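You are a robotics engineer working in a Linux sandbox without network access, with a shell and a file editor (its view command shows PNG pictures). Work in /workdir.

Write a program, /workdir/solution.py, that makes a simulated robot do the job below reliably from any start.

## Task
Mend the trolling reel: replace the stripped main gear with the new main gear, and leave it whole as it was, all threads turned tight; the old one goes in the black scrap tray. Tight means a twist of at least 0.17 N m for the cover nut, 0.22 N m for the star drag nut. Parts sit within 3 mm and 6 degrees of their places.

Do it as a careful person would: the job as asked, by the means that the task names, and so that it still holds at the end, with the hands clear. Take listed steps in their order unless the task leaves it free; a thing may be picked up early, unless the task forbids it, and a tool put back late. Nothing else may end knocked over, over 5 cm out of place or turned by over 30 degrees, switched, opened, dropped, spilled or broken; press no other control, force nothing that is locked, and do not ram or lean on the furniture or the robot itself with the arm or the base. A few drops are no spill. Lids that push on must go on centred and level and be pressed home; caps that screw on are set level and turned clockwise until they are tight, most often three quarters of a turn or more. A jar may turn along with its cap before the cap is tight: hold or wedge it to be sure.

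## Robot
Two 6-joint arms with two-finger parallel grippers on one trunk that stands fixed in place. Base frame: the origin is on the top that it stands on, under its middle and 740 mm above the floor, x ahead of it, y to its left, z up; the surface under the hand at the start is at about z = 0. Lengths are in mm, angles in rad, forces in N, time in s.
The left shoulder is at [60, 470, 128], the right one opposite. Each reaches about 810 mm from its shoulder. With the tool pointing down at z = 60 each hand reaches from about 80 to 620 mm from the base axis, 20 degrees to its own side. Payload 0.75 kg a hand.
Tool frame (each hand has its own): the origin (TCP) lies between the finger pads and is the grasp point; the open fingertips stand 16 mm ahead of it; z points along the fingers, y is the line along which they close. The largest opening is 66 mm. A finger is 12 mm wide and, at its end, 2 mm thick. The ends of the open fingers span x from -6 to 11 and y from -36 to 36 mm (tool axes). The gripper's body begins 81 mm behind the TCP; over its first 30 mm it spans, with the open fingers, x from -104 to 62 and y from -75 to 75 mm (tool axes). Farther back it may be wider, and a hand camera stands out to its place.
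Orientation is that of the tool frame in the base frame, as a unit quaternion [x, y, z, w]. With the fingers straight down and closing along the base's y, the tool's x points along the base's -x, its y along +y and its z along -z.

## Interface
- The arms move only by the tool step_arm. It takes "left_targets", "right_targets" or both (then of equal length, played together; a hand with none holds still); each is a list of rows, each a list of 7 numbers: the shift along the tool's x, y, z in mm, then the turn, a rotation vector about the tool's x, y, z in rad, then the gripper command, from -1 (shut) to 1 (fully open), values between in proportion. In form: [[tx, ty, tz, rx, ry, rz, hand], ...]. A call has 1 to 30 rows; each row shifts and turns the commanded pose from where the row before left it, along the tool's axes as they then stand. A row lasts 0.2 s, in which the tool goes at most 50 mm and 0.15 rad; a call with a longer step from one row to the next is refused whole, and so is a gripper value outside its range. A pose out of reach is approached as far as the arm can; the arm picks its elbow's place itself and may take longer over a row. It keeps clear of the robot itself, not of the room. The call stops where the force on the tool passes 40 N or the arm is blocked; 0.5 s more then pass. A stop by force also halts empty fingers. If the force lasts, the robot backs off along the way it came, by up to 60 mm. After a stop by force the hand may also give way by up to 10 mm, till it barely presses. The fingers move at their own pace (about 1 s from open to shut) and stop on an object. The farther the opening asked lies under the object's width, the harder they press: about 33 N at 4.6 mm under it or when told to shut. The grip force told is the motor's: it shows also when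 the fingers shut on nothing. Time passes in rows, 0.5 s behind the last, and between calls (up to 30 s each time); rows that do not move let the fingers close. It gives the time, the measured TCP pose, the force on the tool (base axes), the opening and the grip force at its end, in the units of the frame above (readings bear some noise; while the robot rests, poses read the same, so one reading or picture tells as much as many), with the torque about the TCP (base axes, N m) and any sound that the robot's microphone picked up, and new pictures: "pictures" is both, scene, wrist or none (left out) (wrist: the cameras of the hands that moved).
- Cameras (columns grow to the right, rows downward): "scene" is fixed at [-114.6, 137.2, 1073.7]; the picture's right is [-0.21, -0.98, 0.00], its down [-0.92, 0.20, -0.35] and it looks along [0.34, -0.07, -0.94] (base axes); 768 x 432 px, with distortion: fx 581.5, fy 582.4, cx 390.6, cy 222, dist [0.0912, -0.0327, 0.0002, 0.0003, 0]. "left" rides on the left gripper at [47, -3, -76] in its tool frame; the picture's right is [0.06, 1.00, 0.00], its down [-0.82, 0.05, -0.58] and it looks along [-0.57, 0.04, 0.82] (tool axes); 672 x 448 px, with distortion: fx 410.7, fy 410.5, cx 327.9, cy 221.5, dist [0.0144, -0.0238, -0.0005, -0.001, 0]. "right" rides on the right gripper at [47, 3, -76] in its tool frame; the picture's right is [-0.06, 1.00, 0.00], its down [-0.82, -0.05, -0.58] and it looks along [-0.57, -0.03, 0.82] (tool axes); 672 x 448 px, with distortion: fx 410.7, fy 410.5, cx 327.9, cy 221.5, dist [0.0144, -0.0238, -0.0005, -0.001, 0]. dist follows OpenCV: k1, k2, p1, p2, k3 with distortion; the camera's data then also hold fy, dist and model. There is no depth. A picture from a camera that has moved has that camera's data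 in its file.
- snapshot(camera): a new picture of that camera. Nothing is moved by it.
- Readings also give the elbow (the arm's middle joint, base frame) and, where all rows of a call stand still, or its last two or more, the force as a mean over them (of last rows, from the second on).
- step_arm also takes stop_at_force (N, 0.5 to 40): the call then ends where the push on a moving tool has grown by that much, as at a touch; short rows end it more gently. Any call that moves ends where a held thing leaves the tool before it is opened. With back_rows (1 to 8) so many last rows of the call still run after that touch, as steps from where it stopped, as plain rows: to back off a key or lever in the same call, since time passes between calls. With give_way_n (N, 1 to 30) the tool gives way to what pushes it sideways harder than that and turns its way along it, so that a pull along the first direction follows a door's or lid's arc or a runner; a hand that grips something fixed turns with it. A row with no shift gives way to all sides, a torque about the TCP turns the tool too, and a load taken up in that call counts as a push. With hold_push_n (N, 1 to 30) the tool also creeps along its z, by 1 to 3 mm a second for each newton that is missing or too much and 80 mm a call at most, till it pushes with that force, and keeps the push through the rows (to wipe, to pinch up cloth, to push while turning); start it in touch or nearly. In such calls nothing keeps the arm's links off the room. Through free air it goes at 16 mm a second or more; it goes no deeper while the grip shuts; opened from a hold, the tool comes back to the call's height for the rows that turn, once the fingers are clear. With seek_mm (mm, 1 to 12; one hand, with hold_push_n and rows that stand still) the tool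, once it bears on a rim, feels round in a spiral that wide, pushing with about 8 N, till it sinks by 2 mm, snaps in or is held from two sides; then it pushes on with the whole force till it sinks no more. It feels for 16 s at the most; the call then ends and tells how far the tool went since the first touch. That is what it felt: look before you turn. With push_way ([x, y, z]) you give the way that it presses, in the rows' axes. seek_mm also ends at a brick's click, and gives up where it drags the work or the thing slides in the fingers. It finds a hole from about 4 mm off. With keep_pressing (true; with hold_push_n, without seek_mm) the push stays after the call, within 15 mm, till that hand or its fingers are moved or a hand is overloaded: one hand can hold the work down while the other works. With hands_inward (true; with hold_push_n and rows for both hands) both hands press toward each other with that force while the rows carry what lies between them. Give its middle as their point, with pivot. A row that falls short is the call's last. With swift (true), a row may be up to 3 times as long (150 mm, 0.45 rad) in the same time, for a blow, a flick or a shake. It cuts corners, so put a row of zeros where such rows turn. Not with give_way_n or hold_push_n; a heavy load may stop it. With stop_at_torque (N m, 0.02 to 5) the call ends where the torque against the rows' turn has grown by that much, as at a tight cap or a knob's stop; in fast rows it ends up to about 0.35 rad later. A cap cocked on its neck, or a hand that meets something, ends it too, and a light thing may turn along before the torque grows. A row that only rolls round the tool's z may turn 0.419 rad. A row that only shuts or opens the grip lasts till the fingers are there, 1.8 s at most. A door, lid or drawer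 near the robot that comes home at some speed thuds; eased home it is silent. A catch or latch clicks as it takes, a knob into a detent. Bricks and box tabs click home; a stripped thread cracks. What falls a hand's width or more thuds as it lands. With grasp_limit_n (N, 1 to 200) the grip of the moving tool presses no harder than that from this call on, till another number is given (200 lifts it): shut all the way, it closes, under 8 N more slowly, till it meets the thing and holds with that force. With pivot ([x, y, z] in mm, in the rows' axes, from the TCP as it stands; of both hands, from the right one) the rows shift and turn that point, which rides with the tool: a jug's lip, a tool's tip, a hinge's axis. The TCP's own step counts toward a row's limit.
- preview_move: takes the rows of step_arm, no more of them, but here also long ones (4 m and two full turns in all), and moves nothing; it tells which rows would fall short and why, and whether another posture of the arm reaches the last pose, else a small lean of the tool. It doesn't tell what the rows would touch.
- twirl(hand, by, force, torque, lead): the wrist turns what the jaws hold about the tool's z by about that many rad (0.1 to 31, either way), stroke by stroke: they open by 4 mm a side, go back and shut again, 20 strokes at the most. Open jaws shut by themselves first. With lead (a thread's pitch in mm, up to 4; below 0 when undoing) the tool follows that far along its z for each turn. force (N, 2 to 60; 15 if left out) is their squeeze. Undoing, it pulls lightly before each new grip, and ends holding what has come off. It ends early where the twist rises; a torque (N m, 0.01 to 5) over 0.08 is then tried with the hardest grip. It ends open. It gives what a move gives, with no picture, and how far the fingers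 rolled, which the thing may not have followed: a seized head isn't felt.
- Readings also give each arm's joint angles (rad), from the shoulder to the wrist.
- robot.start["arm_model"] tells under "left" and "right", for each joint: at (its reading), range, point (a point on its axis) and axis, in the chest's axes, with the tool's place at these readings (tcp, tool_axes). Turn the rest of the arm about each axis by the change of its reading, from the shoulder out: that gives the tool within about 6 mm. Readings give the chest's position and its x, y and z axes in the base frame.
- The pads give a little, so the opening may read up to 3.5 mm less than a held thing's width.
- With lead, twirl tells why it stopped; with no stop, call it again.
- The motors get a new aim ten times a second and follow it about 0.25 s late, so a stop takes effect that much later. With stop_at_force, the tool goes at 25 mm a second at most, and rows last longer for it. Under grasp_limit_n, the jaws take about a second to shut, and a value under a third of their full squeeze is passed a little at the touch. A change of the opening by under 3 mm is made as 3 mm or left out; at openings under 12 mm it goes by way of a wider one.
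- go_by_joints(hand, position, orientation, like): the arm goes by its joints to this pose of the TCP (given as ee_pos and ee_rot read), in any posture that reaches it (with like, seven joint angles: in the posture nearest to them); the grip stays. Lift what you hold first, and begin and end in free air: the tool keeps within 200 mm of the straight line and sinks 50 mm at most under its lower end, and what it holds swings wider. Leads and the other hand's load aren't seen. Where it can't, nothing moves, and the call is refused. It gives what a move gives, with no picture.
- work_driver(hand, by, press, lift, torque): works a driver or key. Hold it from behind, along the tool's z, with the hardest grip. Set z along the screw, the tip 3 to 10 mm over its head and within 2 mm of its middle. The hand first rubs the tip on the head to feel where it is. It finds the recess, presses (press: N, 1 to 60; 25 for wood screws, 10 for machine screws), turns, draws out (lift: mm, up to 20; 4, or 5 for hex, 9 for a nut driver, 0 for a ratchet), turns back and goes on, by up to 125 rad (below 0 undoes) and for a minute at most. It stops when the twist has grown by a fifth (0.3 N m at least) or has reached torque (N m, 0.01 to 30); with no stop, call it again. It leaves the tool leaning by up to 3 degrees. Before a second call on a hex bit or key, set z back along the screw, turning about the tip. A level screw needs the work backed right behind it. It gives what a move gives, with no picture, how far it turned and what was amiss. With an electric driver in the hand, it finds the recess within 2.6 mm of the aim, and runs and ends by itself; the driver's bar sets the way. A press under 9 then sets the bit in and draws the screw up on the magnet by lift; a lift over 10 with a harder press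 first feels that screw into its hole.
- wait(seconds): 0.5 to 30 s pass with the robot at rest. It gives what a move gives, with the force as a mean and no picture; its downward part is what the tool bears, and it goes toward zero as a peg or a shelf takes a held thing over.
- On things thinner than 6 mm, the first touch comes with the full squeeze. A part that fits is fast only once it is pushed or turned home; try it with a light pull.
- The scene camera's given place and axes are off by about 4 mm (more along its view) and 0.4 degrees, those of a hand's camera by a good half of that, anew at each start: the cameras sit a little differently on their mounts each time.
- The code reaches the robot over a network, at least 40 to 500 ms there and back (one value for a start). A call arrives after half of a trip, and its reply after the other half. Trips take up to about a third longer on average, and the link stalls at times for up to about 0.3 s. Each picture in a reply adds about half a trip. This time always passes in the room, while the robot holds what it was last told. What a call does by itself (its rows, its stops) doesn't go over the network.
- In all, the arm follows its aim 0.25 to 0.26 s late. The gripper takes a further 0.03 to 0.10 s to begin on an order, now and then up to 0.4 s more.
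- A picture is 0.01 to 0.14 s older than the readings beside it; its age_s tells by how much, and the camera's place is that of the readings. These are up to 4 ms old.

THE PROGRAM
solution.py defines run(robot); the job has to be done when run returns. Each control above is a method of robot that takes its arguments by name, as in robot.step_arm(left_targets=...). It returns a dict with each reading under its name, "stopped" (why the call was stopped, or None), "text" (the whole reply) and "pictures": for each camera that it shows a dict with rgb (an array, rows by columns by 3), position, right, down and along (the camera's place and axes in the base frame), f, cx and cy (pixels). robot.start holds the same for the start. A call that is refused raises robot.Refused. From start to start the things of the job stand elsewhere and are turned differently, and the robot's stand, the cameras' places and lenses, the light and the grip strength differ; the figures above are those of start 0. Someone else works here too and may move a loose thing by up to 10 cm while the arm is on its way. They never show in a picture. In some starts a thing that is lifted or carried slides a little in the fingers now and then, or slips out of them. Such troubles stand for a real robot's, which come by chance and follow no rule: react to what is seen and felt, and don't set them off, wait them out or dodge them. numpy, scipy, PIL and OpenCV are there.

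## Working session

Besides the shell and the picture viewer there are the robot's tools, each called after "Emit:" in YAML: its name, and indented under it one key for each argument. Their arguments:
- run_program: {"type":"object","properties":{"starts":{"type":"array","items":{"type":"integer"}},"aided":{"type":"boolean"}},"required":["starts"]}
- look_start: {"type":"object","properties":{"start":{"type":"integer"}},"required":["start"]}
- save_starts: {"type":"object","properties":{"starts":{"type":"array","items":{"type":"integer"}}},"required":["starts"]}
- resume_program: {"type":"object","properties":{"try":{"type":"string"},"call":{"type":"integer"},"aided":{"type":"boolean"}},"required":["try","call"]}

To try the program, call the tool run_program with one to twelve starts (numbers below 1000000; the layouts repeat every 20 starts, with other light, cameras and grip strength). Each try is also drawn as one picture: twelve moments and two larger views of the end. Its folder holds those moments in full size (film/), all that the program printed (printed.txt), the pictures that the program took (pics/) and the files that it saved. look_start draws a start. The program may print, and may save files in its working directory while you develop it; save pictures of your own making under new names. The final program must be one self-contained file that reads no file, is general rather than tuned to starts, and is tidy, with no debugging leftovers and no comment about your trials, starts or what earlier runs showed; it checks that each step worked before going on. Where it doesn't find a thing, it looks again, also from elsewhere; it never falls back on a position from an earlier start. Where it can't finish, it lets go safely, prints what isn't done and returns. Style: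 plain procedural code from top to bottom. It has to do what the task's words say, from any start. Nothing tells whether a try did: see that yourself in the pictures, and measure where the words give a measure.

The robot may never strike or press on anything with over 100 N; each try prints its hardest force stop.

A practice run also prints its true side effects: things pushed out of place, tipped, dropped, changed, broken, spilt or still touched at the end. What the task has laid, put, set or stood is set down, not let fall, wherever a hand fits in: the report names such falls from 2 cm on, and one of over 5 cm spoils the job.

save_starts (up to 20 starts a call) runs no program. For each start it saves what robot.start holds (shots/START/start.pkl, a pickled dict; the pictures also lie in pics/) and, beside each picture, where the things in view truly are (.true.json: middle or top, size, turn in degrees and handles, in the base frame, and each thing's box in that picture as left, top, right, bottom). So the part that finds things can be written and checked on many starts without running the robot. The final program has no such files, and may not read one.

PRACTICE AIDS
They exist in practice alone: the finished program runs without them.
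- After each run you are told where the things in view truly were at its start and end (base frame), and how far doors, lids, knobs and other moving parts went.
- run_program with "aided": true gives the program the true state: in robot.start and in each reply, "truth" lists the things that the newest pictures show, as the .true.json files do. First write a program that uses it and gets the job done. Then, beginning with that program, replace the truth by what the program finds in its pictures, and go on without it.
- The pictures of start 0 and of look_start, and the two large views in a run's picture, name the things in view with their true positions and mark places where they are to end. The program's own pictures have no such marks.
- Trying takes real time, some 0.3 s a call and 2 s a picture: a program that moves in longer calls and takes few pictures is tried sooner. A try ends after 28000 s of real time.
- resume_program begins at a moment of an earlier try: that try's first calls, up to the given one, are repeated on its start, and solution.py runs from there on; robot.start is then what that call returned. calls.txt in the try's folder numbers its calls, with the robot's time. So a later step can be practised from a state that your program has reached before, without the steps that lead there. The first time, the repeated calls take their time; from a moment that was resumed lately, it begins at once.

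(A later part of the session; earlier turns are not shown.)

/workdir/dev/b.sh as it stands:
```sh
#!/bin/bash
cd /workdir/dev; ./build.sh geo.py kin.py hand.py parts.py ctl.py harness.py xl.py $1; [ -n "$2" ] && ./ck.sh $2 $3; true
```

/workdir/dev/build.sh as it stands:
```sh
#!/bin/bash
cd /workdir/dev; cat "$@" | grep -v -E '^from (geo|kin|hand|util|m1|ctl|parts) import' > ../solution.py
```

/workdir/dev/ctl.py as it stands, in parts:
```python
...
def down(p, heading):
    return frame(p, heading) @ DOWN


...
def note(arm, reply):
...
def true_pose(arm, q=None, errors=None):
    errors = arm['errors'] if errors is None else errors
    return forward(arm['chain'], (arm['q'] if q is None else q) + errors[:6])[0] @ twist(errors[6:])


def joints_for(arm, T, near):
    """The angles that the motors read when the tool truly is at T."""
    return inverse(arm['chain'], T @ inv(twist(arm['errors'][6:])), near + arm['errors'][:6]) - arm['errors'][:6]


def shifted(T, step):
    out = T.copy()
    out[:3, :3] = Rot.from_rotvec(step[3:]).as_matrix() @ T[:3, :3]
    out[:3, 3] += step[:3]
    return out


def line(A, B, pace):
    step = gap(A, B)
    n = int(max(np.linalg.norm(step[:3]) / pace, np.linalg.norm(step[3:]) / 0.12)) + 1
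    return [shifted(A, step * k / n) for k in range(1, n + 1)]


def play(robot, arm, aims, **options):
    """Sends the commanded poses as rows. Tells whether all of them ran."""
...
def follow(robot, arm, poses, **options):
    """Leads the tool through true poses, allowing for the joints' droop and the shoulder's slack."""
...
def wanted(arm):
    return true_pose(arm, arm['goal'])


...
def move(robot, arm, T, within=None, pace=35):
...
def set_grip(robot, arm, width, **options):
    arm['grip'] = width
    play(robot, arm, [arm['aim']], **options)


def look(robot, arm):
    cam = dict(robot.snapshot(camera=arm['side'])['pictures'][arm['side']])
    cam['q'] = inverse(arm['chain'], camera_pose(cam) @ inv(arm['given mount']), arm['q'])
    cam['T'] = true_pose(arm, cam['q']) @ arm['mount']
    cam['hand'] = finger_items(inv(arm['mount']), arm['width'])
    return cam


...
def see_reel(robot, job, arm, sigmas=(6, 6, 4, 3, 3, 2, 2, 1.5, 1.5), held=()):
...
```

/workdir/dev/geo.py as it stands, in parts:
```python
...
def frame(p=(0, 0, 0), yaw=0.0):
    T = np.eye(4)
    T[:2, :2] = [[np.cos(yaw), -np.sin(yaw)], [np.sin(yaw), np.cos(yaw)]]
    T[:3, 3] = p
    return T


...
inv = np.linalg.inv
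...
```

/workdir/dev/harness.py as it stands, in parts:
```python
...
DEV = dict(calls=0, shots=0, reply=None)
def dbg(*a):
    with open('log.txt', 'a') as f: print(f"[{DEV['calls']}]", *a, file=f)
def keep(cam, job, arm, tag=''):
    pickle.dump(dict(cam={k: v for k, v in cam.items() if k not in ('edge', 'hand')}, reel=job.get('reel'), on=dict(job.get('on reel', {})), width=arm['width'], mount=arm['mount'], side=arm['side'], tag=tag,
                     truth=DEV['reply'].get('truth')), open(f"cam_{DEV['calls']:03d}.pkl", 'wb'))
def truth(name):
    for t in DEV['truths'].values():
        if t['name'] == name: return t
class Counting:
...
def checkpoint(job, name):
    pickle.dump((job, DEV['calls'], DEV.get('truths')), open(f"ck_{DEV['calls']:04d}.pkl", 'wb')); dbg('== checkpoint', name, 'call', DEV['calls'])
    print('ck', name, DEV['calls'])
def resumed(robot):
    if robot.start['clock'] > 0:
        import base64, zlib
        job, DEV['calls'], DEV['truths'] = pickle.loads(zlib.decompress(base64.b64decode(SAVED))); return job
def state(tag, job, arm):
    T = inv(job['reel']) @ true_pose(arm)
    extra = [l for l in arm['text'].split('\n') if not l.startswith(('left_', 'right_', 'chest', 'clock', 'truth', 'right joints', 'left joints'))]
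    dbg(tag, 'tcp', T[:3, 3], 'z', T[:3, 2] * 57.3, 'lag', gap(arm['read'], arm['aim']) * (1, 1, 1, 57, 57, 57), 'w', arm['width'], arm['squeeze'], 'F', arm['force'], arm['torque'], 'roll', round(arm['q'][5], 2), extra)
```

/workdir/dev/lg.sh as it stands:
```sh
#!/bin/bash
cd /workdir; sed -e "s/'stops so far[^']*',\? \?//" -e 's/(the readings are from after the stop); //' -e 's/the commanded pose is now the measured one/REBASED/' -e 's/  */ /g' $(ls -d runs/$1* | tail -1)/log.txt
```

```bash
cd /workdir/dev; cat > xl.py <<'E'
TIP = 17.7
def at(job, p, turn=0.0, x=0.0):
    return job['reel'] @ down(p, np.pi + turn) @ frame((-x, 0, 0))
def shot(robot, job, arm, tag=''):
    cam = look(robot, arm); keep(cam, job, arm, tag); return cam
def nudge(robot, arm, v, pace=10, **o):
    return follow(robot, arm, line(wanted(arm), shifted(wanted(arm), np.r_[v, 0, 0, 0]), pace), **o)
def world(tag, job, arm):
    state(tag, dict(reel=np.eye(4)), arm)
def tr(name):
    t = truth(name); return t and (t['centre'], t['yaw'], t['tilt'])
def vis(cam, arm):
    return (inv(cam['reel']) @ inv(arm['mount']))[:3, 3]
def touch(robot, job, arm, depth):
    z0, f0, c0 = arm['read'][2, 3], arm['force'][2], arm['aim'][2, 3]
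    for k in range(int(depth / 2)):
        nudge(robot, arm, (0, 0, -2))
        if arm['force'][2] > max(f0, 3) + 5: break
    world('touch %d' % k, job, arm)
def park(robot, job, arm, name, xy, z, heading, width):
    job['on reel'].pop(name, None)
    move(robot, arm, down((*xy, 250), heading))
    move(robot, arm, down((*xy, z + 20), heading)); shot(robot, job, arm, name)
    nudge(robot, arm, (0, 0, -12)); touch(robot, job, arm, 16)
    job.setdefault('parked', {})[name] = true_pose(arm)
    set_grip(robot, arm, width); world('open', job, arm)
    nudge(robot, arm, (0, 0, 45)); set_grip(robot, arm, 66); shot(robot, job, arm, name)
    move(robot, arm, down((xy[0] - 40 * np.cos(heading + 1), xy[1] - 40 * np.sin(heading + 1), z + 25), heading + 1)); shot(robot, job, arm, name)
    move(robot, arm, down((*xy, 250), heading))
def spin(robot, arm, by, x, lead=0.0, step=0.4, **o):
    n = int(abs(by) / step) + 1
    turns = [frame((x, 0, lead * by / 2 / np.pi * k / n), by * k / n) @ frame((-x, 0, 0)) for k in range(1, n + 1)]
    goal = arm['goal']
    for D in turns[::3] + turns[-1:]: goal = joints_for(arm, wanted(arm) @ D, goal)
    arm['goal'] = goal
    return play(robot, arm, [arm['aim'] @ D for D in turns], **o)
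def resync(robot, arm):
    T = arm['read']
    note(arm, robot.go_by_joints(hand=arm['side'], position=T[:3, 3].tolist(), orientation=Rot.from_matrix(T[:3, :3]).as_quat().tolist(), like=DEV['reply'].get(arm['side'] + '_joint angles') or np.insert(arm['q'], 2, 0).tolist()))
    arm['aim'], arm['goal'] = T, arm['q']
E
cat > x7.py <<'E'
def run(robot):
    robot = Counting(robot); job = resumed(robot); arm = job['right']
    arm.update(droop=np.array([0, -0.011, -0.002, 0, 0, 0]), trim=np.zeros(6), slack=0.009, way=1)
    resync(robot, arm)
    job['on reel']['star'] = frame((0, 0, 164.25))
    move(robot, arm, at(job, (0, 0, 225), -np.pi, 4)); see_reel(robot, job, arm)
    a0 = -np.pi
    for k in range(12):
        z = 164.25 + 2.5 + TIP + 0.83 * k
        move(robot, arm, at(job, (0, 0, z), a0, 3.5), within=1, pace=10)
        set_grip(robot, arm, 0); state('grip', job, arm)
        spin(robot, arm, -4 * np.pi / 3, 3.5, 1.25); state('roll', job, arm); shot(robot, job, arm); dbg(tr('star drag nut'), tr('trolling reel'))
        z0 = arm['read'][2, 3]; nudge(robot, arm, (0, 0, 5), 3); state('pull', job, arm)
        if arm['read'][2, 3] > z0 + 2: break
        nudge(robot, arm, (0, 0, -5), 3)
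        set_grip(robot, arm, 66); spin(robot, arm, 4 * np.pi / 3, 3.5)
    else: return
    nudge(robot, arm, (0, 0, 32), 5); state('up', job, arm); shot(robot, job, arm); dbg(tr('star drag nut'), tr('trolling reel'))
    checkpoint(job, 'star up')
    spin(robot, arm, 1.2, 0)
    park(robot, job, arm, 'star', (50, -260), 2.5 + TIP, np.pi / 2, 66)
    for p, turn in (((0, -45, 200), -1.4), ((-20, 0, 215), -np.pi / 2), ((0, 0, 215), 0)):
        move(robot, arm, at(job, p, turn)); see_reel(robot, job, arm)
    checkpoint(job, 'star parked')
E
./b.sh x7.py 012 236
```

```text
(no output)
```

Emit:
resume_program:
  try: "012_start0"
  call: 236
  aided: true

```text
start 0: the program ran to its end; ended at 510 s after 86 calls; force stops 0; side effects: none; picture: runs/014_start0/film.png
truly, at the start (base frame, mm): trolling reel middle [218.0, -14.0, 96.0], turned -55.0 degrees; new main gear middle [213.0, 205.0, 13.0], turned -97.0 degrees; side cover middle [219.0, -16.0, 117.0], turned -55.0 degrees; reel crank middle [236.0, -38.0, 187.0], turned -55.0 degrees; cover nut middle [213.0, -6.0, 142.0], turned -55.0 degrees; star drag nut middle [236.0, -38.0, 164.0], turned -55.0 degrees; crank cap middle [236.0, -38.0, 189.0], turned -55.0 degrees; black scrap tray top [200.0, -279.0, 4.0], turned -89.0 degrees; gear change leaflet middle [523.0, -143.0, 133.0], turned -87.0 degrees; black scrap tray middle [200.0, -279.0, 15.0], turned -89.0 degrees; decoy motor middle [530.0, 340.0, 27.0], turned 102.0 degrees; white spares tray middle [213.0, 205.0, 8.0], turned -97.0 degrees
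truly, at the end (base frame, mm): trolling reel middle [213.0, -59.0, 96.0], turned 38.0 degrees; new main gear middle [213.0, 205.0, 13.0], turned -97.0 degrees; side cover middle [215.0, -57.0, 117.0], turned 38.0 degrees; spacer sleeve middle [237.0, -40.0, 150.0], turned 37.0 degrees; reel crank middle [-46.0, -272.0, 18.0], turned -88.0 degrees; cover nut middle [206.0, -65.0, 142.0], turned 38.0 degrees; star drag nut middle [32.0, -264.0, 6.0], turned -26.0 degrees; crank cap middle [18.0, -188.0, 9.0], turned -99.0 degrees; black scrap tray top [200.0, -279.0, 4.0], turned -89.0 degrees; black scrap tray middle [200.0, -279.0, 15.0], turned -89.0 degrees; white spares tray middle [213.0, 205.0, 8.0], turned -97.0 degrees; gear change leaflet middle [523.0, -143.0, 133.0], turned -87.0 degrees; decoy motor middle [530.0, 340.0, 27.0], turned 102.0 degrees
ck star up 300
ck star parked 322
```

```bash
cd /workdir/dev; ./lg.sh
```

```text
[239] see 0.62 [ 1.3 -0.41 -1.35 0.37 -0.11 -0.84] [ 0.88 -0.22 -1.27 0.27 -0.08 -0.8 ]
[243] grip tcp [ 3.15 -0.77 184.09] z [ -0.13 0.19 -57.3 ] lag [-0.61 -1.17 15.43 1.7 -0.86 -0.16] w 38.6 32.8 F [ 4.6 7.5 -2.6] [-0.48 0.33 0.03] roll 2.14 []
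[244] roll tcp [ -1.64 -4.13 184.94] z [ 0.16 -0.55 -57.3 ] lag [-0.31 0.77 15.75 2.45 -1. 0.6 ] w 38.2 32.9 F [1.5 3.9 1.4] [ 0.01 0.06 -0.05] roll -2.02 []
[245] ([235.0, -41.0, 171.0], -175.0, 0) ([217.0, -16.0, 96.0], -55.0, 0)
[246] pull tcp [ -1.65 -4.13 184.96] z [ 0.22 -0.45 -57.3 ] lag [-0.64 -0.8 20.37 2.38 -1.18 0.41] w 38.2 32.8 F [ 2. 5.5 -10.7] [ 0.27 0.07 -0.06] roll -2.02 []
[253] grip tcp [ 3.03 -2.02 184.97] z [ -0.01 -0.53 -57.3 ] lag [ 3.48 2.59 6.98 1.18 -0.62 -0.28] w 37.8 32.8 F [-5.5 -9.7 -0.4] [ 0.18 -0.16 0.06] roll 2.14 []
[254] roll tcp [ -2.11 -3.11 186.28] z [ 0.05 -1.16 -57.29] lag [ 2.1 2.98 6.83 1.68 -0.79 0.26] w 37.4 33.3 F [-1. 1.9 7.8] [-0.26 0.04 -0.01] roll -2.03 []
[255] ([235.0, -40.0, 172.0], 65.0, 0) ([218.0, -16.0, 96.0], -55.0, 0)
[256] pull tcp [ -2.09 -2.87 188.02] z [ 0.24 -0.87 -57.29] lag [ 1.01 0.16 18.08 2.53 -1.16 -0.03] w 37.4 33.0 F [ 2. 5.1 -1.8] [-0.12 0.06 -0.02] roll -2.03 []
[261] grip tcp [ 3.51 -1.51 187.46] z [ -0.17 -0.22 -57.3 ] lag [ 2.27 1.55 13.66 1.82 -0.88 -0.11] w 37.1 33.5 F [-0.2 -2.4 -1.8] [ 0.02 -0.01 0.02] roll 2.14 []
[262] roll tcp [ -2.78 -3.01 191.29] z [ -0.38 -0.34 -57.3 ] lag [ 1.89 1.21 11.01 1.8 -0.77 0.18] w 37.1 32.5 F [0.3 1.4 0.1] [ 0.14 -0.09 -0.03] roll -2.03 []
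[263] ([235.0, -39.0, 175.0], -55.0, 2) ([218.0, -16.0, 96.0], -55.0, 0)
[264] pull tcp [ -2.56 -3.05 191.26] z [ -0.53 -0.38 -57.3 ] lag [ 1.4 -0.17 15.61 1.62 -1.19 0.1 ] w 37.1 32.4 F [ 2.6 6.2 -1. ] [ 0.15 0.01 -0.02] roll -2.03 []
[270] grip tcp [ 3.45 -0.87 186.38] z [ 0.08 -0.46 -57.3 ] lag [ 2.45 2.67 5.73 1.17 -0.51 0.48] w 37.1 32.4 F [-2.6 -7.5 -2.1] [ 0.12 -0.27 -0.07] roll 2.15 []
[271] roll tcp [ 3.78 4.29 188.07] z [ -0.45 -0.32 -57.3 ] lag [-7.14 3.94 5.17 1.07 -0.64 9.5 ] w 36.7 33.0 F [3.9 9.3 9. ] [-0.54 0.05 -1.44] roll -1.88 []
[272] ([245.0, -41.0, 171.0], 175.0, 0) ([275.0, -43.0, 96.0], 176.0, 0)
[273] pull tcp [ 4.38 3.75 188.2 ] z [ -0.28 -0.31 -57.3 ] lag [-7.93 2.06 18.04 1.98 -1.29 8.85] w 36.7 33.4 F [ 4. 6.4 -2.6] [ 0.69 0.08 -1.21] roll -1.9 []
[278] grip tcp [ 7.93 4.12 188.6 ] z [ -0.18 0.53 -57.3 ] lag [-4.26 3.46 4.36 0.37 0.17 0.52] w 51.5 33.2 F [4.3 5.2 4.9] [-0.25 0.34 0.08] roll 2.14 []
[279] roll tcp [ 5.52 5.87 188.83] z [ 0.04 -0.36 -57.3 ] lag [-9.54 4.43 5.3 1.15 -0.12 1.64] w 51.5 32.9 F [5.1 6.6 7.5] [-0.13 0.17 -0.02] roll -2.02 []
[280] ([244.0, -42.0, 171.0], 18.0, 0) ([275.0, -43.0, 96.0], 179.0, 0)
[281] pull tcp [ 6.18 5.42 188.95] z [ 0.11 -0.27 -57.3 ] lag [-10.44 2.53 18.17 2. -0.73 1.23] w 51.5 32.1 F [ 7.1 9. -0.4] [ 0.21 -0.07 0.01] roll -2.03 []
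[286] grip tcp [ 4.16 -0.02 189.01] z [ 0.02 0.15 -57.3 ] lag [ 1.33 2.75 4.79 0.77 -0.04 0.51] w 43.3 33.0 F [ 0.4 -1.6 3.2] [-0.04 -0.09 -0.09] roll 2.15 []
[287] roll tcp [ 2.57 1.86 189.37] z [ -0.42 -0.49 -57.3 ] lag [-4.45 4.32 5.53 1.17 -0.73 8.6 ] w 35.9 32.9 F [4.2 8.3 1.8] [-0.22 0.18 -1.04] roll -1.9 []
[288] ([242.0, -42.0, 171.0], 176.0, 0) ([217.0, -58.0, 96.0], 34.0, 0)
[289] pull tcp [ -1.02 -1.86 189.8 ] z [ -0.13 -0.59 -57.3 ] lag [-0.25 0.8 18.09 2.17 -1.29 5.1 ] w 35.9 33.1 F [ 1.9 6.3 -5.3] [ 0.1 0.18 -0.8 ] roll -1.95 []
[295] grip tcp [ 4.73 0.42 190.08] z [ -0.12 -0.07 -57.3 ] lag [ 1.22 3.87 4.33 0.86 -0.27 -0.09] w 35.5 33.1 F [-1.9 -4.7 2. ] [ 0.01 -0.15 0.01] roll 2.14 []
[296] roll tcp [ -0.99 -1.34 190.17] z [ -0.19 -0.88 -57.29] lag [ 0.75 4.16 5.38 1.37 -0.66 0.77] w 35.5 33.1 F [2.2 1.9 8.1] [-0.16 0.03 -0.05] roll -2.02 []
[297] ([237.0, -40.0, 172.0], 64.0, 1) ([213.0, -59.0, 96.0], 38.0, 0)
[298] pull tcp [ -0.29 -1.7 192.73] z [ -0.06 -0.28 -57.3 ] lag [-0.28 2.23 15.86 1.98 -0.8 0.25] w 35.5 33.3 F [ 3.4 5.2 -2.4] [ 0.19 -0.03 0. ] roll -2.03 []
[299] up tcp [ -0.12 -3.58 225.91] z [ -0.27 -0.16 -57.3 ] lag [ 1.5 4.15 6.26 0.8 -0.42 0.1 ] w 35.5 32.6 F [-3.5 -6.9 -4.4] [ 0.17 -0.14 0. ] roll -2.03 []
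[300] ([236.0, -41.0, 208.0], 65.0, 0) ([213.0, -59.0, 96.0], 38.0, 0)
[300] == checkpoint star up call 300
[309] touch 3 tcp [ 48.07 -262.51 24.28] z [ 0.11 0.25 -57.3 ] lag [ 1.97 3.64 -3.21 0. 0.09 -0.23] w 35.5 33.3 F [ 0.2 -1.6 13.9] [-0.21 -0.09 0.01] roll 0.08 []
[310] open tcp [ 49.86 -263.15 22.49] z [ 0.18 -0.17 -57.3 ] lag [ 0.17 4.24 -1.41 0.41 0.16 0. ] w 65.9 0.0 F [ 1.1 -0.9 4.8] [-0.21 -0.05 0.07] roll 0.07 []
[318] see 0.2 [ 2.6 1.77 -1.04 1.28 3.18 -1.11] [ 2.6 1.77 -1.04 1.28 3.18 -1.11]
[320] see 0.39 [ 2.61 0.36 -0.01 -1.08 0.31 3.34] [ 2.61 0.36 -0.01 -1.08 0.31 3.34]
[322] see 0.49 [ 2.62 0.61 -0.29 -1.45 0.68 -1.93] [ 2.62 0.61 -0.29 -1.45 0.68 -1.93]
[322] == checkpoint star parked call 322
```

```bash
cd /workdir/dev; cat > x8.py <<'E'
def run(robot):
    robot = Counting(robot); job = resumed(robot); arm = job['right']
    arm.update(droop=np.array([0, -0.018, -0.002, 0, 0, 0]), trim=np.zeros(6), slack=0.009, way=1)
    resync(robot, arm)
    job['on reel']['star'] = frame((0, 0, 164.25))
    move(robot, arm, at(job, (0, 0, 225), -np.pi, 4)); see_reel(robot, job, arm)
    a0 = -np.pi
    for k in range(5):
        z = 164.25 + 2.5 + TIP + 0.83 * k
        move(robot, arm, at(job, (0, 0, z), a0, 3.5), within=1, pace=10)
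        set_grip(robot, arm, 0); state('grip', job, arm); z0 = arm['read'][2, 3]
        spin(robot, arm, -4 * np.pi / 3, 3.5, 1.25, hold_push_n=2, push_way=[0, 0, -1], stop_at_torque=0.5); state('roll', job, arm); shot(robot, job, arm); dbg(tr('star drag nut'), tr('trolling reel'))
        if arm['read'][2, 3] > z0 + 4: break
        set_grip(robot, arm, 66); state('open', job, arm); spin(robot, arm, 4 * np.pi / 3, 3.5)
    else: return
    nudge(robot, arm, (0, 0, 25), 5); state('up', job, arm); shot(robot, job, arm); dbg(tr('star drag nut'), tr('trolling reel'))
    resync(robot, arm)
    checkpoint(job, 'star up')
    a1 = a0 + 4 * np.pi / 3
    move(robot, arm, at(job, (0, 0, 220), a1, 3.5), within=.7); state('above', job, arm)
    for k in range(8):
        nudge(robot, arm, (0, 0, -5), 3); state('down', job, arm)
        if arm['force'][2] > 9: break
    for k in range(11):
        spin(robot, arm, 4 * np.pi / 3, 3.5, 1.25, hold_push_n=2, stop_at_torque=0.2); state('roll', job, arm); stopped = arm['stopped']; shot(robot, job, arm); dbg(tr('star drag nut'), tr('trolling reel'))
        if stopped: break
        set_grip(robot, arm, 66); state('open', job, arm); spin(robot, arm, -4 * np.pi / 3, 3.5)
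        move(robot, arm, at(job, (0, 0, 166 + 2.5 + TIP - 0.83 * (k + 1)), a1, 3.5), within=1, pace=10)
        set_grip(robot, arm, 0); state('grip', job, arm)
    checkpoint(job, 'star down')
    for k in range(12):
        spin(robot, arm, 0.04, 3.5); state('tight', job, arm)
        if arm['torque'][2] > 1.0 or 'heard' in arm['text']: break
    shot(robot, job, arm); dbg(tr('star drag nut'), tr('trolling reel'))
E
./b.sh x8.py 012 236
```

```text
(no output)
```

Emit:
resume_program:
  try: "012_start0"
  call: 236
  aided: true

```text
start 0: the program ran to its end; ended at 607 s after 136 calls; force stops 0; side effects: troll star is still touched; picture: runs/015_start0/film.png
truly, at the start (base frame, mm): trolling reel middle [218.0, -14.0, 96.0], turned -55.0 degrees; new main gear middle [213.0, 205.0, 13.0], turned -97.0 degrees; side cover middle [219.0, -16.0, 117.0], turned -55.0 degrees; reel crank middle [236.0, -38.0, 187.0], turned -55.0 degrees; cover nut middle [213.0, -6.0, 142.0], turned -55.0 degrees; star drag nut middle [236.0, -38.0, 164.0], turned -55.0 degrees; crank cap middle [236.0, -38.0, 189.0], turned -55.0 degrees; black scrap tray top [200.0, -279.0, 4.0], turned -89.0 degrees; gear change leaflet middle [523.0, -143.0, 133.0], turned -87.0 degrees; black scrap tray middle [200.0, -279.0, 15.0], turned -89.0 degrees; decoy motor middle [530.0, 340.0, 27.0], turned 102.0 degrees; white spares tray middle [213.0, 205.0, 8.0], turned -97.0 degrees
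truly, at the end (base frame, mm): trolling reel middle [218.0, -16.0, 96.0], turned -54.0 degrees; new main gear middle [213.0, 205.0, 13.0], turned -97.0 degrees; side cover middle [219.0, -17.0, 117.0], turned -54.0 degrees; spacer sleeve middle [235.0, -40.0, 150.0], turned -55.0 degrees; reel crank middle [-46.0, -272.0, 18.0], turned -88.0 degrees; cover nut middle [212.0, -8.0, 142.0], turned -54.0 degrees; star drag nut middle [235.0, -40.0, 164.0], turned -137.0 degrees; crank cap middle [18.0, -188.0, 9.0], turned -99.0 degrees; black scrap tray top [200.0, -279.0, 4.0], turned -89.0 degrees; black scrap tray middle [200.0, -279.0, 15.0], turned -89.0 degrees; white spares tray middle [213.0, 205.0, 8.0], turned -97.0 degrees; gear change leaflet middle [523.0, -143.0, 133.0], turned -87.0 degrees; decoy motor middle [530.0, 340.0, 27.0], turned 102.0 degrees
ck star up 264
ck star down 361
```

```bash
cd /workdir/dev; ./lg.sh
```

```text
[239] see 0.62 [ 1.27 -0.48 -1.2 0.38 -0.14 -0.78] [ 0.85 -0.26 -1.13 0.28 -0.1 -0.74]
[243] grip tcp [ 3.08 -0.68 184.08] z [ -0.08 0.09 -57.3 ] lag [-0.86 -1.01 16.03 1.74 -0.86 -0.15] w 38.6 33.6 F [ 3.8 8.1 -4.7] [-0.26 0.22 0.03] roll 2.14 []
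[244] roll tcp [ -2.1 -4.29 185.03] z [ 0.02 -0.32 -57.3 ] lag [-0.15 0.74 16.25 2.16 -0.84 0.75] w 38.2 32.8 F [3. 5.4 0.5] [-0.14 0.09 -0.08] roll -2.02 []
[245] ([234.0, -40.0, 171.0], -175.0, 0) ([217.0, -16.0, 96.0], -54.0, 0)
[246] open tcp [ -1.97 -3.41 185.54] z [ -0.14 0.05 -57.3 ] lag [-0.95 0.34 15.75 1.8 -0.62 0.41] w 65.9 0.1 F [4. 7.4 1.6] [-0.19 0.12 -0.02] roll -2.02 []
[251] grip tcp [ 3.02 -1.84 185.57] z [ -0.02 -0.27 -57.3 ] lag [ 3.01 1.3 7.69 0.98 -0.65 -0.39] w 37.4 32.6 F [-0.8 -0.3 3.1] [-0.25 0.1 -0.05] roll 2.14 []
[252] roll tcp [ -2.56 -2.9 186.69] z [ 0.33 -1.34 -57.28] lag [ 1.83 1.28 7.71 1.97 -1.01 0.13] w 37.1 33.3 F [2.8 7.4 2.7] [-0.16 0.17 -0.02] roll -2.03 []
[253] ([235.0, -40.0, 172.0], 65.0, 0) ([217.0, -16.0, 96.0], -54.0, 0)
[254] open tcp [ -2.43 -2.88 187.19] z [ 0.21 -1.13 -57.29] lag [ 1.73 1.38 7.21 1.74 -0.9 0.02] w 65.9 0.1 F [ 1.1 1.7 -0.8] [-0.06 0.13 -0.02] roll -2.03 []
[259] grip tcp [ 3.94 -1.4 189.16] z [ -0.29 0.24 -57.3 ] lag [ 0.96 1.17 5.45 1.48 -0.69 -0.42] w 37.1 33.0 F [ 0.5 2.3 -0.7] [ 0. 0.04 -0.01] roll 2.14 []
[260] roll tcp [ -2.81 -2.73 200.99] z [ -0.33 -0.24 -57.3 ] lag [ 0.69 0.36 -5.22 1.81 -0.79 -0.03] w 37.1 33.0 F [ 1.1 5.2 -0.1] [0.09 0.01 0.01] roll -2.02 []
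[261] ([236.0, -39.0, 185.0], -55.0, 3) ([217.0, -16.0, 96.0], -54.0, 0)
[262] up tcp [ -0.51 -4. 222.81] z [ -0.17 -0.22 -57.3 ] lag [ 0.59 2.7 -10.7 0.91 -0.57 -0.15] w 37.1 33.3 F [-3.8 -5.8 -3.7] [ 0.21 -0.07 -0.01] roll -2.03 []
[263] ([236.0, -41.0, 207.0], -55.0, 3) ([217.0, -16.0, 96.0], -54.0, 0)
[264] == checkpoint star up call 264
[272] above tcp [ -1.89 -2.45 221.13] z [ -0.18 0.19 -57.3 ] lag [-0.74 -2.69 12.78 1.49 -0.63 -0.12] w 37.1 32.5 F [2.7 8.7 2.2] [-0.07 0.09 0.04] roll -2.03 []
[273] down tcp [ -1.72 -2.91 214.84] z [ -0.04 -0.02 -57.3 ] lag [-0.39 -2.15 14.08 1.72 -0.74 -0.05] w 37.1 33.1 F [4. 9. 1.9] [-0.17 0.15 0.03] roll -2.03 []
[274] down tcp [ -1.11 -3.43 208.44] z [ 0.09 -0.24 -57.3 ] lag [-0.24 -1.21 15.48 1.95 -0.84 -0.1 ] w 37.1 32.8 F [ 4.5 10.6 2.6] [-0.16 0.1 0.02] roll -2.03 []
[275] down tcp [ -1.49 -3.28 203.34] z [ -0. -0.18 -57.3 ] lag [-0.09 -1.47 15.58 1.84 -0.84 -0.03] w 37.1 32.9 F [ 4. 10. 3.4] [-0.21 0.19 0.04] roll -2.03 []
[276] down tcp [ -1.49 -3.27 199.04] z [ -0. -0.18 -57.3 ] lag [-0.04 -1.33 14.89 1.84 -0.84 -0.08] w 37.1 32.6 F [ 3.1 10.7 3.1] [-0.19 0.11 0.03] roll -2.03 []
[277] down tcp [ -1.38 -3.46 192.95] z [ 0.09 -0.24 -57.3 ] lag [ 0.12 -0.99 15.99 1.96 -0.83 -0.12] w 37.1 33.4 F [ 4. 10.5 2.2] [-0.17 0.12 0.01] roll -2.03 []
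[278] down tcp [ -1.51 -3.97 191.25] z [ -0.07 0.14 -57.3 ] lag [ 0.68 -0.66 12.69 1.61 -0.62 -0.15] w 37.1 33.1 F [3. 9.8 3.6] [-0.19 0.06 0. ] roll -2.03 []
[279] down tcp [ -2.01 -4.36 188.72] z [ -0.33 0.17 -57.3 ] lag [ 1.8 0.38 1.9 0.43 -0.34 -0.31] w 37.1 32.9 F [-1.5 -3. 4.8] [-0.02 0.02 0.01] roll -2.03 []
[280] down tcp [ -2.04 -4.22 188.81] z [ -0.55 0.45 -57.3 ] lag [ 1.73 0.34 -3.2 0.09 -0.23 -0.34] w 37.1 33.0 F [ 1.1 3.6 16.3] [-0.43 0.23 0.05] roll -2.03 []
[281] roll tcp [ 3.13 -2.14 187.75] z [ 0.22 0.51 -57.3 ] lag [ 2.32 -0.56 -3.19 0.61 -0.07 -0.84] w 36.3 33.3 F [-1.4 -0.2 1.5] [ 0.29 -0.54 0.06] roll 2.14 []
[282] ([235.0, -40.0, 171.0], 66.0, 0) ([217.0, -16.0, 96.0], -54.0, 0)
[283] open tcp [ 5.32 -1.84 187.64] z [ 0.22 0.24 -57.3 ] lag [ 0.82 1.04 -3.09 0.76 -0.29 -0.44] w 65.9 0.1 F [-1.1 -1. 0.5] [ 0.11 -0.02 0.01] roll 2.14 []
[290] grip tcp [ -2.2 -3.75 187.34] z [ -0.13 0.04 -57.3 ] lag [-1.53 3.99 -6.62 0.53 -0.28 0.06] w 36.7 32.9 F [-2.2 -6.2 3.3] [0.11 0.03 0.02] roll -2.04 []
[291] roll tcp [ 3.17 -1.91 186.49] z [ 0.63 0.2 -57.3 ] lag [-0.82 3.45 -6.81 0.98 -0.03 -0.72] w 36.3 33.1 F [-1.3 -1.6 6.2] [ 0.37 -0.49 0.01] roll 2.13 []
[292] ([235.0, -40.0, 170.0], -174.0, 0) ([217.0, -16.0, 96.0], -54.0, 0)
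[293] open tcp [ 2.88 -1.96 185.89] z [ 0.63 0.21 -57.3 ] lag [-0.62 3.25 -6.21 0.99 -0.04 -0.21] w 65.9 0.1 F [1.8 3. 2.8] [-0.18 0.02 0. ] roll 2.14 []
[300] grip tcp [ -1.98 -3.78 184.34] z [ -0. -0.18 -57.3 ] lag [ 2.2 1.8 -7.76 0.61 -0.17 -0.35] w 38.2 33.5 F [-1.8 -2.3 1.4] [ 0.16 -0.13 0. ] roll -2.03 []
[301] roll tcp [ 3.03 -1.59 183.36] z [ 0.43 0.1 -57.3 ] lag [ 2.78 0.7 -7.87 0.73 -0.02 -0.99] w 38.2 32.9 F [0.4 3.6 7.2] [ 0.3 -0.55 0.04] roll 2.13 []
[302] ([235.0, -40.0, 169.0], -54.0, 0) ([217.0, -16.0, 96.0], -54.0, 0)
[303] open tcp [ 5.03 0.03 183.54] z [ 0.28 0.14 -57.3 ] lag [ 0.28 1.4 -8.07 0.59 -0.08 -0.07] w 65.9 0.1 F [0.4 1.1 1.7] [ 0.17 -0.13 0. ] roll 2.14 []
[309] grip tcp [ -2.35 -3.76 184.24] z [ -0.04 -0.02 -57.3 ] lag [ 0.14 4.1 -7.3 0.72 -0.38 0.27] w 37.1 33.4 F [-2. -6.5 -1.3] [0.38 0.01 0. ] roll -2.03 []
[310] roll tcp [ 3.11 -1.99 183.59] z [ 0.63 0.2 -57.3 ] lag [ 0.85 3.66 -7.69 1.05 -0.13 -0.73] w 37.1 33.3 F [-0.5 -0.5 6.3] [ 0.26 -0.38 0.05] roll 2.13 []
[311] ([235.0, -40.0, 168.0], 66.0, 0) ([217.0, -16.0, 96.0], -54.0, 0)
[312] open tcp [ 2.86 -1.82 183.37] z [ 0.48 0.25 -57.3 ] lag [ 0.85 3.36 -7.49 0.9 -0.18 -0.48] w 65.9 0.1 F [0.1 1.5 2.5] [-0.21 0.05 0. ] roll 2.13 []
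[316] grip tcp [ -2.02 -3.99 182.84] z [ -0.04 -0.02 -57.3 ] lag [-0.6 3.29 2.97 1.83 -0.73 0.2 ] w 38.2 33.8 F [ 0.4 2.4 -7.1] [0.38 0.09 0.03] roll -2.03 []
[317] roll tcp [ 3.05 -1.71 182.07] z [ 0.09 1.21 -57.29] lag [-0.09 2.27 2.67 1.16 0.07 -1.13] w 37.8 32.9 F [0.2 3.7 2.5] [ 0. -0.81 0.06] roll 2.12 []
[318] ([235.0, -40.0, 167.0], -173.0, 0) ([217.0, -16.0, 96.0], -54.0, 0)
[319] open tcp [ 3.94 -1.13 181.86] z [ -0. 1.17 -57.29] lag [-1.09 2.67 2.87 1.12 -0.06 -0.02] w 65.9 0.1 F [1.9 4. 1.6] [ 0.14 -0.14 0.02] roll 2.14 []
[324] grip tcp [ -2.19 -3.87 182.07] z [ 0.22 -0.04 -57.3 ] lag [ 0.85 5.23 2.59 1.24 -0.34 -0.07] w 38.2 32.9 F [-3.1 -7.1 -2.2] [ 0.35 -0.04 -0.01] roll -2.03 []
[325] roll tcp [ 3.2 -1.33 181.39] z [ 0.53 0.4 -57.3 ] lag [ 0.96 4.27 2.2 1.15 -0.1 -0.95] w 37.8 32.5 F [0.7 3.7 7.2] [-0.08 -0.3 0.05] roll 2.13 []
[326] ([235.0, -40.0, 167.0], -54.0, 0) ([217.0, -16.0, 96.0], -54.0, 0)
[327] open tcp [ 3.31 -0.46 181.47] z [ 0.37 0.46 -57.3 ] lag [ 0.16 3.87 2.1 1.01 -0.17 -0.03] w 65.9 0.1 F [0.1 0.2 1.2] [-0.04 -0.04 0.05] roll 2.14 []
[332] grip tcp [ -2.11 -3.92 182.17] z [ 0.08 0.18 -57.3 ] lag [ 1.45 3.07 9.01 2.09 -0.61 0.17] w 37.1 33.1 F [3.9 8.2 1. ] [-0.24 0.24 0.01] roll -2.03 []
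[333] roll tcp [ 3.43 -2.23 182.33] z [ -0.22 1.31 -57.28] lag [ 2.16 2.74 7.7 1.12 -0.13 -0.77] w 36.3 33.3 F [2.6 8.4 7.8] [-0.65 0.09 0.03] roll 2.13 []
[334] ([235.0, -40.0, 166.0], 66.0, 0) ([217.0, -16.0, 96.0], -54.0, 0)
[335] open tcp [ 3.69 -2.89 182.64] z [ -0.16 1.21 -57.29] lag [ 2.56 3.34 7.4 1.22 -0.2 -0.42] w 65.9 0.0 F [-0.3 0.1 1.1] [-0.02 0. 0.02] roll 2.14 []
[341] grip tcp [ -1.98 -3.77 180.75] z [ 0.22 -0.45 -57.3 ] lag [ 0.55 6.31 5.7 1.18 -0.36 0.42] w 38.2 33.3 F [-1.7 -5.8 -0.6] [ 0.33 -0.06 0. ] roll -2.02 []
[342] roll tcp [ 2.9 -1.26 179.85] z [ 0.55 -0.37 -57.3 ] lag [ 0.94 4.94 5.49 1.3 -0.41 -0.69] w 37.8 33.0 F [-1.7 -3. 4.4] [ 0.38 -0.41 0.08] roll 2.13 []
[343] ([235.0, -40.0, 165.0], -174.0, 0) ([217.0, -16.0, 96.0], -54.0, 0)
[344] open tcp [ 3.06 0.18 179.22] z [ 0.23 -0.01 -57.3 ] lag [-0.36 4.24 6.09 0.85 -0.31 -0.01] w 65.9 0.0 F [0.7 3.7 2.6] [-0.19 -0.01 0.03] roll 2.14 []
[351] grip tcp [ -2.29 -3.69 180.24] z [ -0.13 0.03 -57.3 ] lag [ 3. 4.15 5.56 0.78 -0.4 -0.32] w 37.1 33.4 F [-3.2 -5.3 -1.2] [ 0.48 0.11 -0.04] roll -2.04 []
[352] roll tcp [ 3.14 -1.78 180.75] z [ 0.22 0.49 -57.3 ] lag [ 3.61 3.6 3.97 0.73 -0.13 -1.23] w 36.3 32.9 F [0.3 3.7 9.8] [-0.29 -0.3 0.07] roll 2.12 []
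[353] ([235.0, -40.0, 164.0], -54.0, 0) ([218.0, -16.0, 96.0], -54.0, 0)
[354] open tcp [ 5.02 -0.68 178.93] z [ 0.17 0.33 -57.3 ] lag [ 1.61 4.5 5.77 0.78 -0.3 -0.47] w 65.9 0.1 F [0.9 3.9 2.4] [-0.23 0.05 0.02] roll 2.13 []
[359] grip tcp [ -2.02 -3.63 179.96] z [ 0.02 0.08 -57.3 ] lag [ 0.75 5.59 5.21 0.87 -0.34 -0.04] w 36.7 33.0 F [-1.7 -5.5 -2. ] [ 0.34 -0.01 -0.03] roll -2.03 []
[360] roll tcp [ -2.95 0.02 180.23] z [ -0.59 0.62 -57.29] lag [0. 0. 0. 0. 0. 0.] w 36.7 33.2 F [0.9 2.2 5.6] [ 0.17 0.01 -0.55] roll -0.81 ['stopped in row 5 (right hand): the torque grew by the amount asked; REBASED']
[361] ([235.0, -40.0, 164.0], -125.0, 0) ([218.0, -16.0, 96.0], -54.0, 0)
[361] == checkpoint star down call 361
[362] tight tcp [ -3.01 -0.07 180.23] z [ -0.63 0.71 -57.29] lag [ 0.23 0.05 -0. -0.18 0.16 -2.84] w 36.3 33.0 F [2.4 4.3 7.1] [-0.21 0.3 -0.2 ] roll -0.82 []
[363] tight tcp [ -3.01 -0.06 180.25] z [ -0.53 0.76 -57.29] lag [ 0.36 0.1 -0. -0.18 0.33 -4.96] w 36.3 33.1 F [ 0.9 -0.8 0.7] [0.08 0.35 0.16] roll -0.82 []
[364] tight tcp [ -3.01 -0.06 180.25] z [ -0.53 0.76 -57.29] lag [ 0.49 0.14 -0.01 -0.24 0.4 -6.99] w 36.3 32.8 F [ 1. -0.2 0.5] [0.05 0.12 0.55] roll -0.81 []
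[365] tight tcp [ -2.94 0.03 180.24] z [ -0.49 0.69 -57.29] lag [ 0.53 0.18 -0.01 -0.2 0.39 -7.88] w 36.3 32.8 F [0.7 2.3 1.5] [-0.12 0.27 0.71] roll -0.79 []
[366] tight tcp [ -2.86 0.11 180.25] z [ -0.54 0.84 -57.29] lag [ 0.57 0.21 -0.01 -0.33 0.52 -8.51] w 36.3 32.8 F [ 0.5 -1. -1.8] [0.05 0.19 0.72] roll -0.76 []
[367] tight tcp [ -2.86 0.25 180.25] z [ -0.5 0.79 -57.29] lag [ 0.6 0.14 -0.02 -0.27 0.49 -8.67] w 36.3 33.2 F [ 1.5 0.5 -0.6] [-0.07 0.25 0.82] roll -0.72 []
[368] tight tcp [ -2.84 0.26 180.26] z [ -0.54 0.95 -57.29] lag [ 0.74 0.16 -0.02 -0.4 0.62 -9.14] w 36.3 33.0 F [2.3 1.1 1. ] [0. 0.35 0.87] roll -0.69 []
[369] tight tcp [ -2.76 0.34 180.26] z [ -0.51 0.89 -57.29] lag [ 0.78 0.18 -0.02 -0.35 0.59 -9.71] w 36.3 33.2 F [2. 1.1 1.5] [-0.06 0.31 0.93] roll -0.66 []
[370] tight tcp [ -2.76 0.48 180.26] z [ -0.51 0.94 -57.29] lag [ 0.82 0.09 -0.03 -0.38 0.64 -9.96] w 36.3 32.9 F [3. 1.5 2.4] [-0.06 0.43 1. ] roll -0.63 []
[371] tight tcp [ -2.69 0.56 180.28] z [ -0.4 1.03 -57.29] lag [ 0.86 0.09 -0.03 -0.33 0.77 -10.3 ] w 36.3 33.2 F [3. 2.2 2.8] [-0.08 0.46 1.03] roll -0.59 []
[372] ([235.0, -40.0, 164.0], -137.0, 0) ([218.0, -16.0, 96.0], -54.0, 0)
```

```bash
cd /workdir/dev; cat > x9.py <<'E'
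def run(robot):
    robot = Counting(robot); job = resumed(robot); arm = job['right']
    spin(robot, arm, 1.2, 0)
    park(robot, job, arm, 'star', (55, -260), 2.5 + TIP, np.pi / 2, 66)
    for p, turn in (((0, -45, 200), -1.4), ((-20, 0, 215), -np.pi / 2), ((0, 0, 215), 0)):
        move(robot, arm, at(job, p, turn)); see_reel(robot, job, arm)
    set_grip(robot, arm, 34)
    move(robot, arm, at(job, (0, 0, 144.5 + TIP), 0, 2.5), within=.8, pace=15); see_reel(robot, job, arm)
    set_grip(robot, arm, 0); state('grip', job, arm)
    move(robot, arm, at(job, (0, 0, 225), 0, 2.5), pace=8); state('up', job, arm); shot(robot, job, arm); dbg(tr('spacer sleeve'), tr('trolling reel'))
    park(robot, job, arm, 'sleeve', (-30, -170), 2.5 + TIP, np.pi / 2, 34)
    for p, turn in (((0, -45, 200), -1.4), ((-40, 0, 215), -np.pi / 2)):
        move(robot, arm, at(job, p, turn)); see_reel(robot, job, arm)
    checkpoint(job, 'sleeve parked')
    set_grip(robot, arm, 34)
    a0 = -np.pi / 2 - 0.9
    for k in range(30):
        z = 142 + TIP + 0.36 * k
        move(robot, arm, at(job, (-40, 0, z), a0 + 0.9 + 0.9 + 0.9 - 1.8, 2.5) if 0 else at(job, (-40, 0, z), -0.9, 2.5), within=1.2, pace=15)
        set_grip(robot, arm, 0); state('grip', job, arm); z0 = arm['read'][2, 3]
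        spin(robot, arm, -1.8, 2.5, 1.25, hold_push_n=2, push_way=[0, 0, -1], stop_at_torque=0.6); state('roll', job, arm)
        if k % 4 == 0: shot(robot, job, arm); dbg(tr('cover nut'), tr('trolling reel'))
        if arm['read'][2, 3] > z0 + 4: break
        set_grip(robot, arm, 32); spin(robot, arm, 1.8, 2.5)
    else: return
    nudge(robot, arm, (0, 0, 55), 5); state('up', job, arm); shot(robot, job, arm); dbg(tr('cover nut'), tr('trolling reel'))
    resync(robot, arm)
    checkpoint(job, 'nut up')
E
./b.sh x9.py 015 264
```

```text
(no output)
```

Emit:
resume_program:
  try: "015_start0"
  call: 264
  aided: true

```text
start 0: the program ran to its end; ended at 607 s after 146 calls; force stops 0; side effects: none; picture: runs/016_start0/film.png
truly, at the start (base frame, mm): trolling reel middle [218.0, -14.0, 96.0], turned -55.0 degrees; new main gear middle [213.0, 205.0, 13.0], turned -97.0 degrees; side cover middle [219.0, -16.0, 117.0], turned -55.0 degrees; reel crank middle [236.0, -38.0, 187.0], turned -55.0 degrees; cover nut middle [213.0, -6.0, 142.0], turned -55.0 degrees; star drag nut middle [236.0, -38.0, 164.0], turned -55.0 degrees; crank cap middle [236.0, -38.0, 189.0], turned -55.0 degrees; black scrap tray top [200.0, -279.0, 4.0], turned -89.0 degrees; gear change leaflet middle [523.0, -143.0, 133.0], turned -87.0 degrees; black scrap tray middle [200.0, -279.0, 15.0], turned -89.0 degrees; decoy motor middle [530.0, 340.0, 27.0], turned 102.0 degrees; white spares tray middle [213.0, 205.0, 8.0], turned -97.0 degrees
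truly, at the end (base frame, mm): trolling reel middle [235.0, -10.0, 96.0], turned -31.0 degrees; new main gear middle [213.0, 205.0, 13.0], turned -97.0 degrees; side cover middle [237.0, -11.0, 117.0], turned -31.0 degrees; spacer sleeve middle [-35.0, -173.0, 8.0], turned -89.0 degrees; reel crank middle [-46.0, -272.0, 18.0], turned -88.0 degrees; cover nut middle [226.0, -5.0, 144.0], turned -132.0 degrees; star drag nut middle [62.0, -259.0, 6.0], turned -152.0 degrees; crank cap middle [18.0, -188.0, 9.0], turned -99.0 degrees; black scrap tray top [200.0, -279.0, 4.0], turned -89.0 degrees; white spares tray middle [213.0, 205.0, 8.0], turned -97.0 degrees; black scrap tray middle [200.0, -279.0, 15.0], turned -89.0 degrees; gear change leaflet middle [523.0, -143.0, 133.0], turned -87.0 degrees; decoy motor middle [530.0, 340.0, 27.0], turned 102.0 degrees
ck sleeve parked 318
ck nut up 410
```

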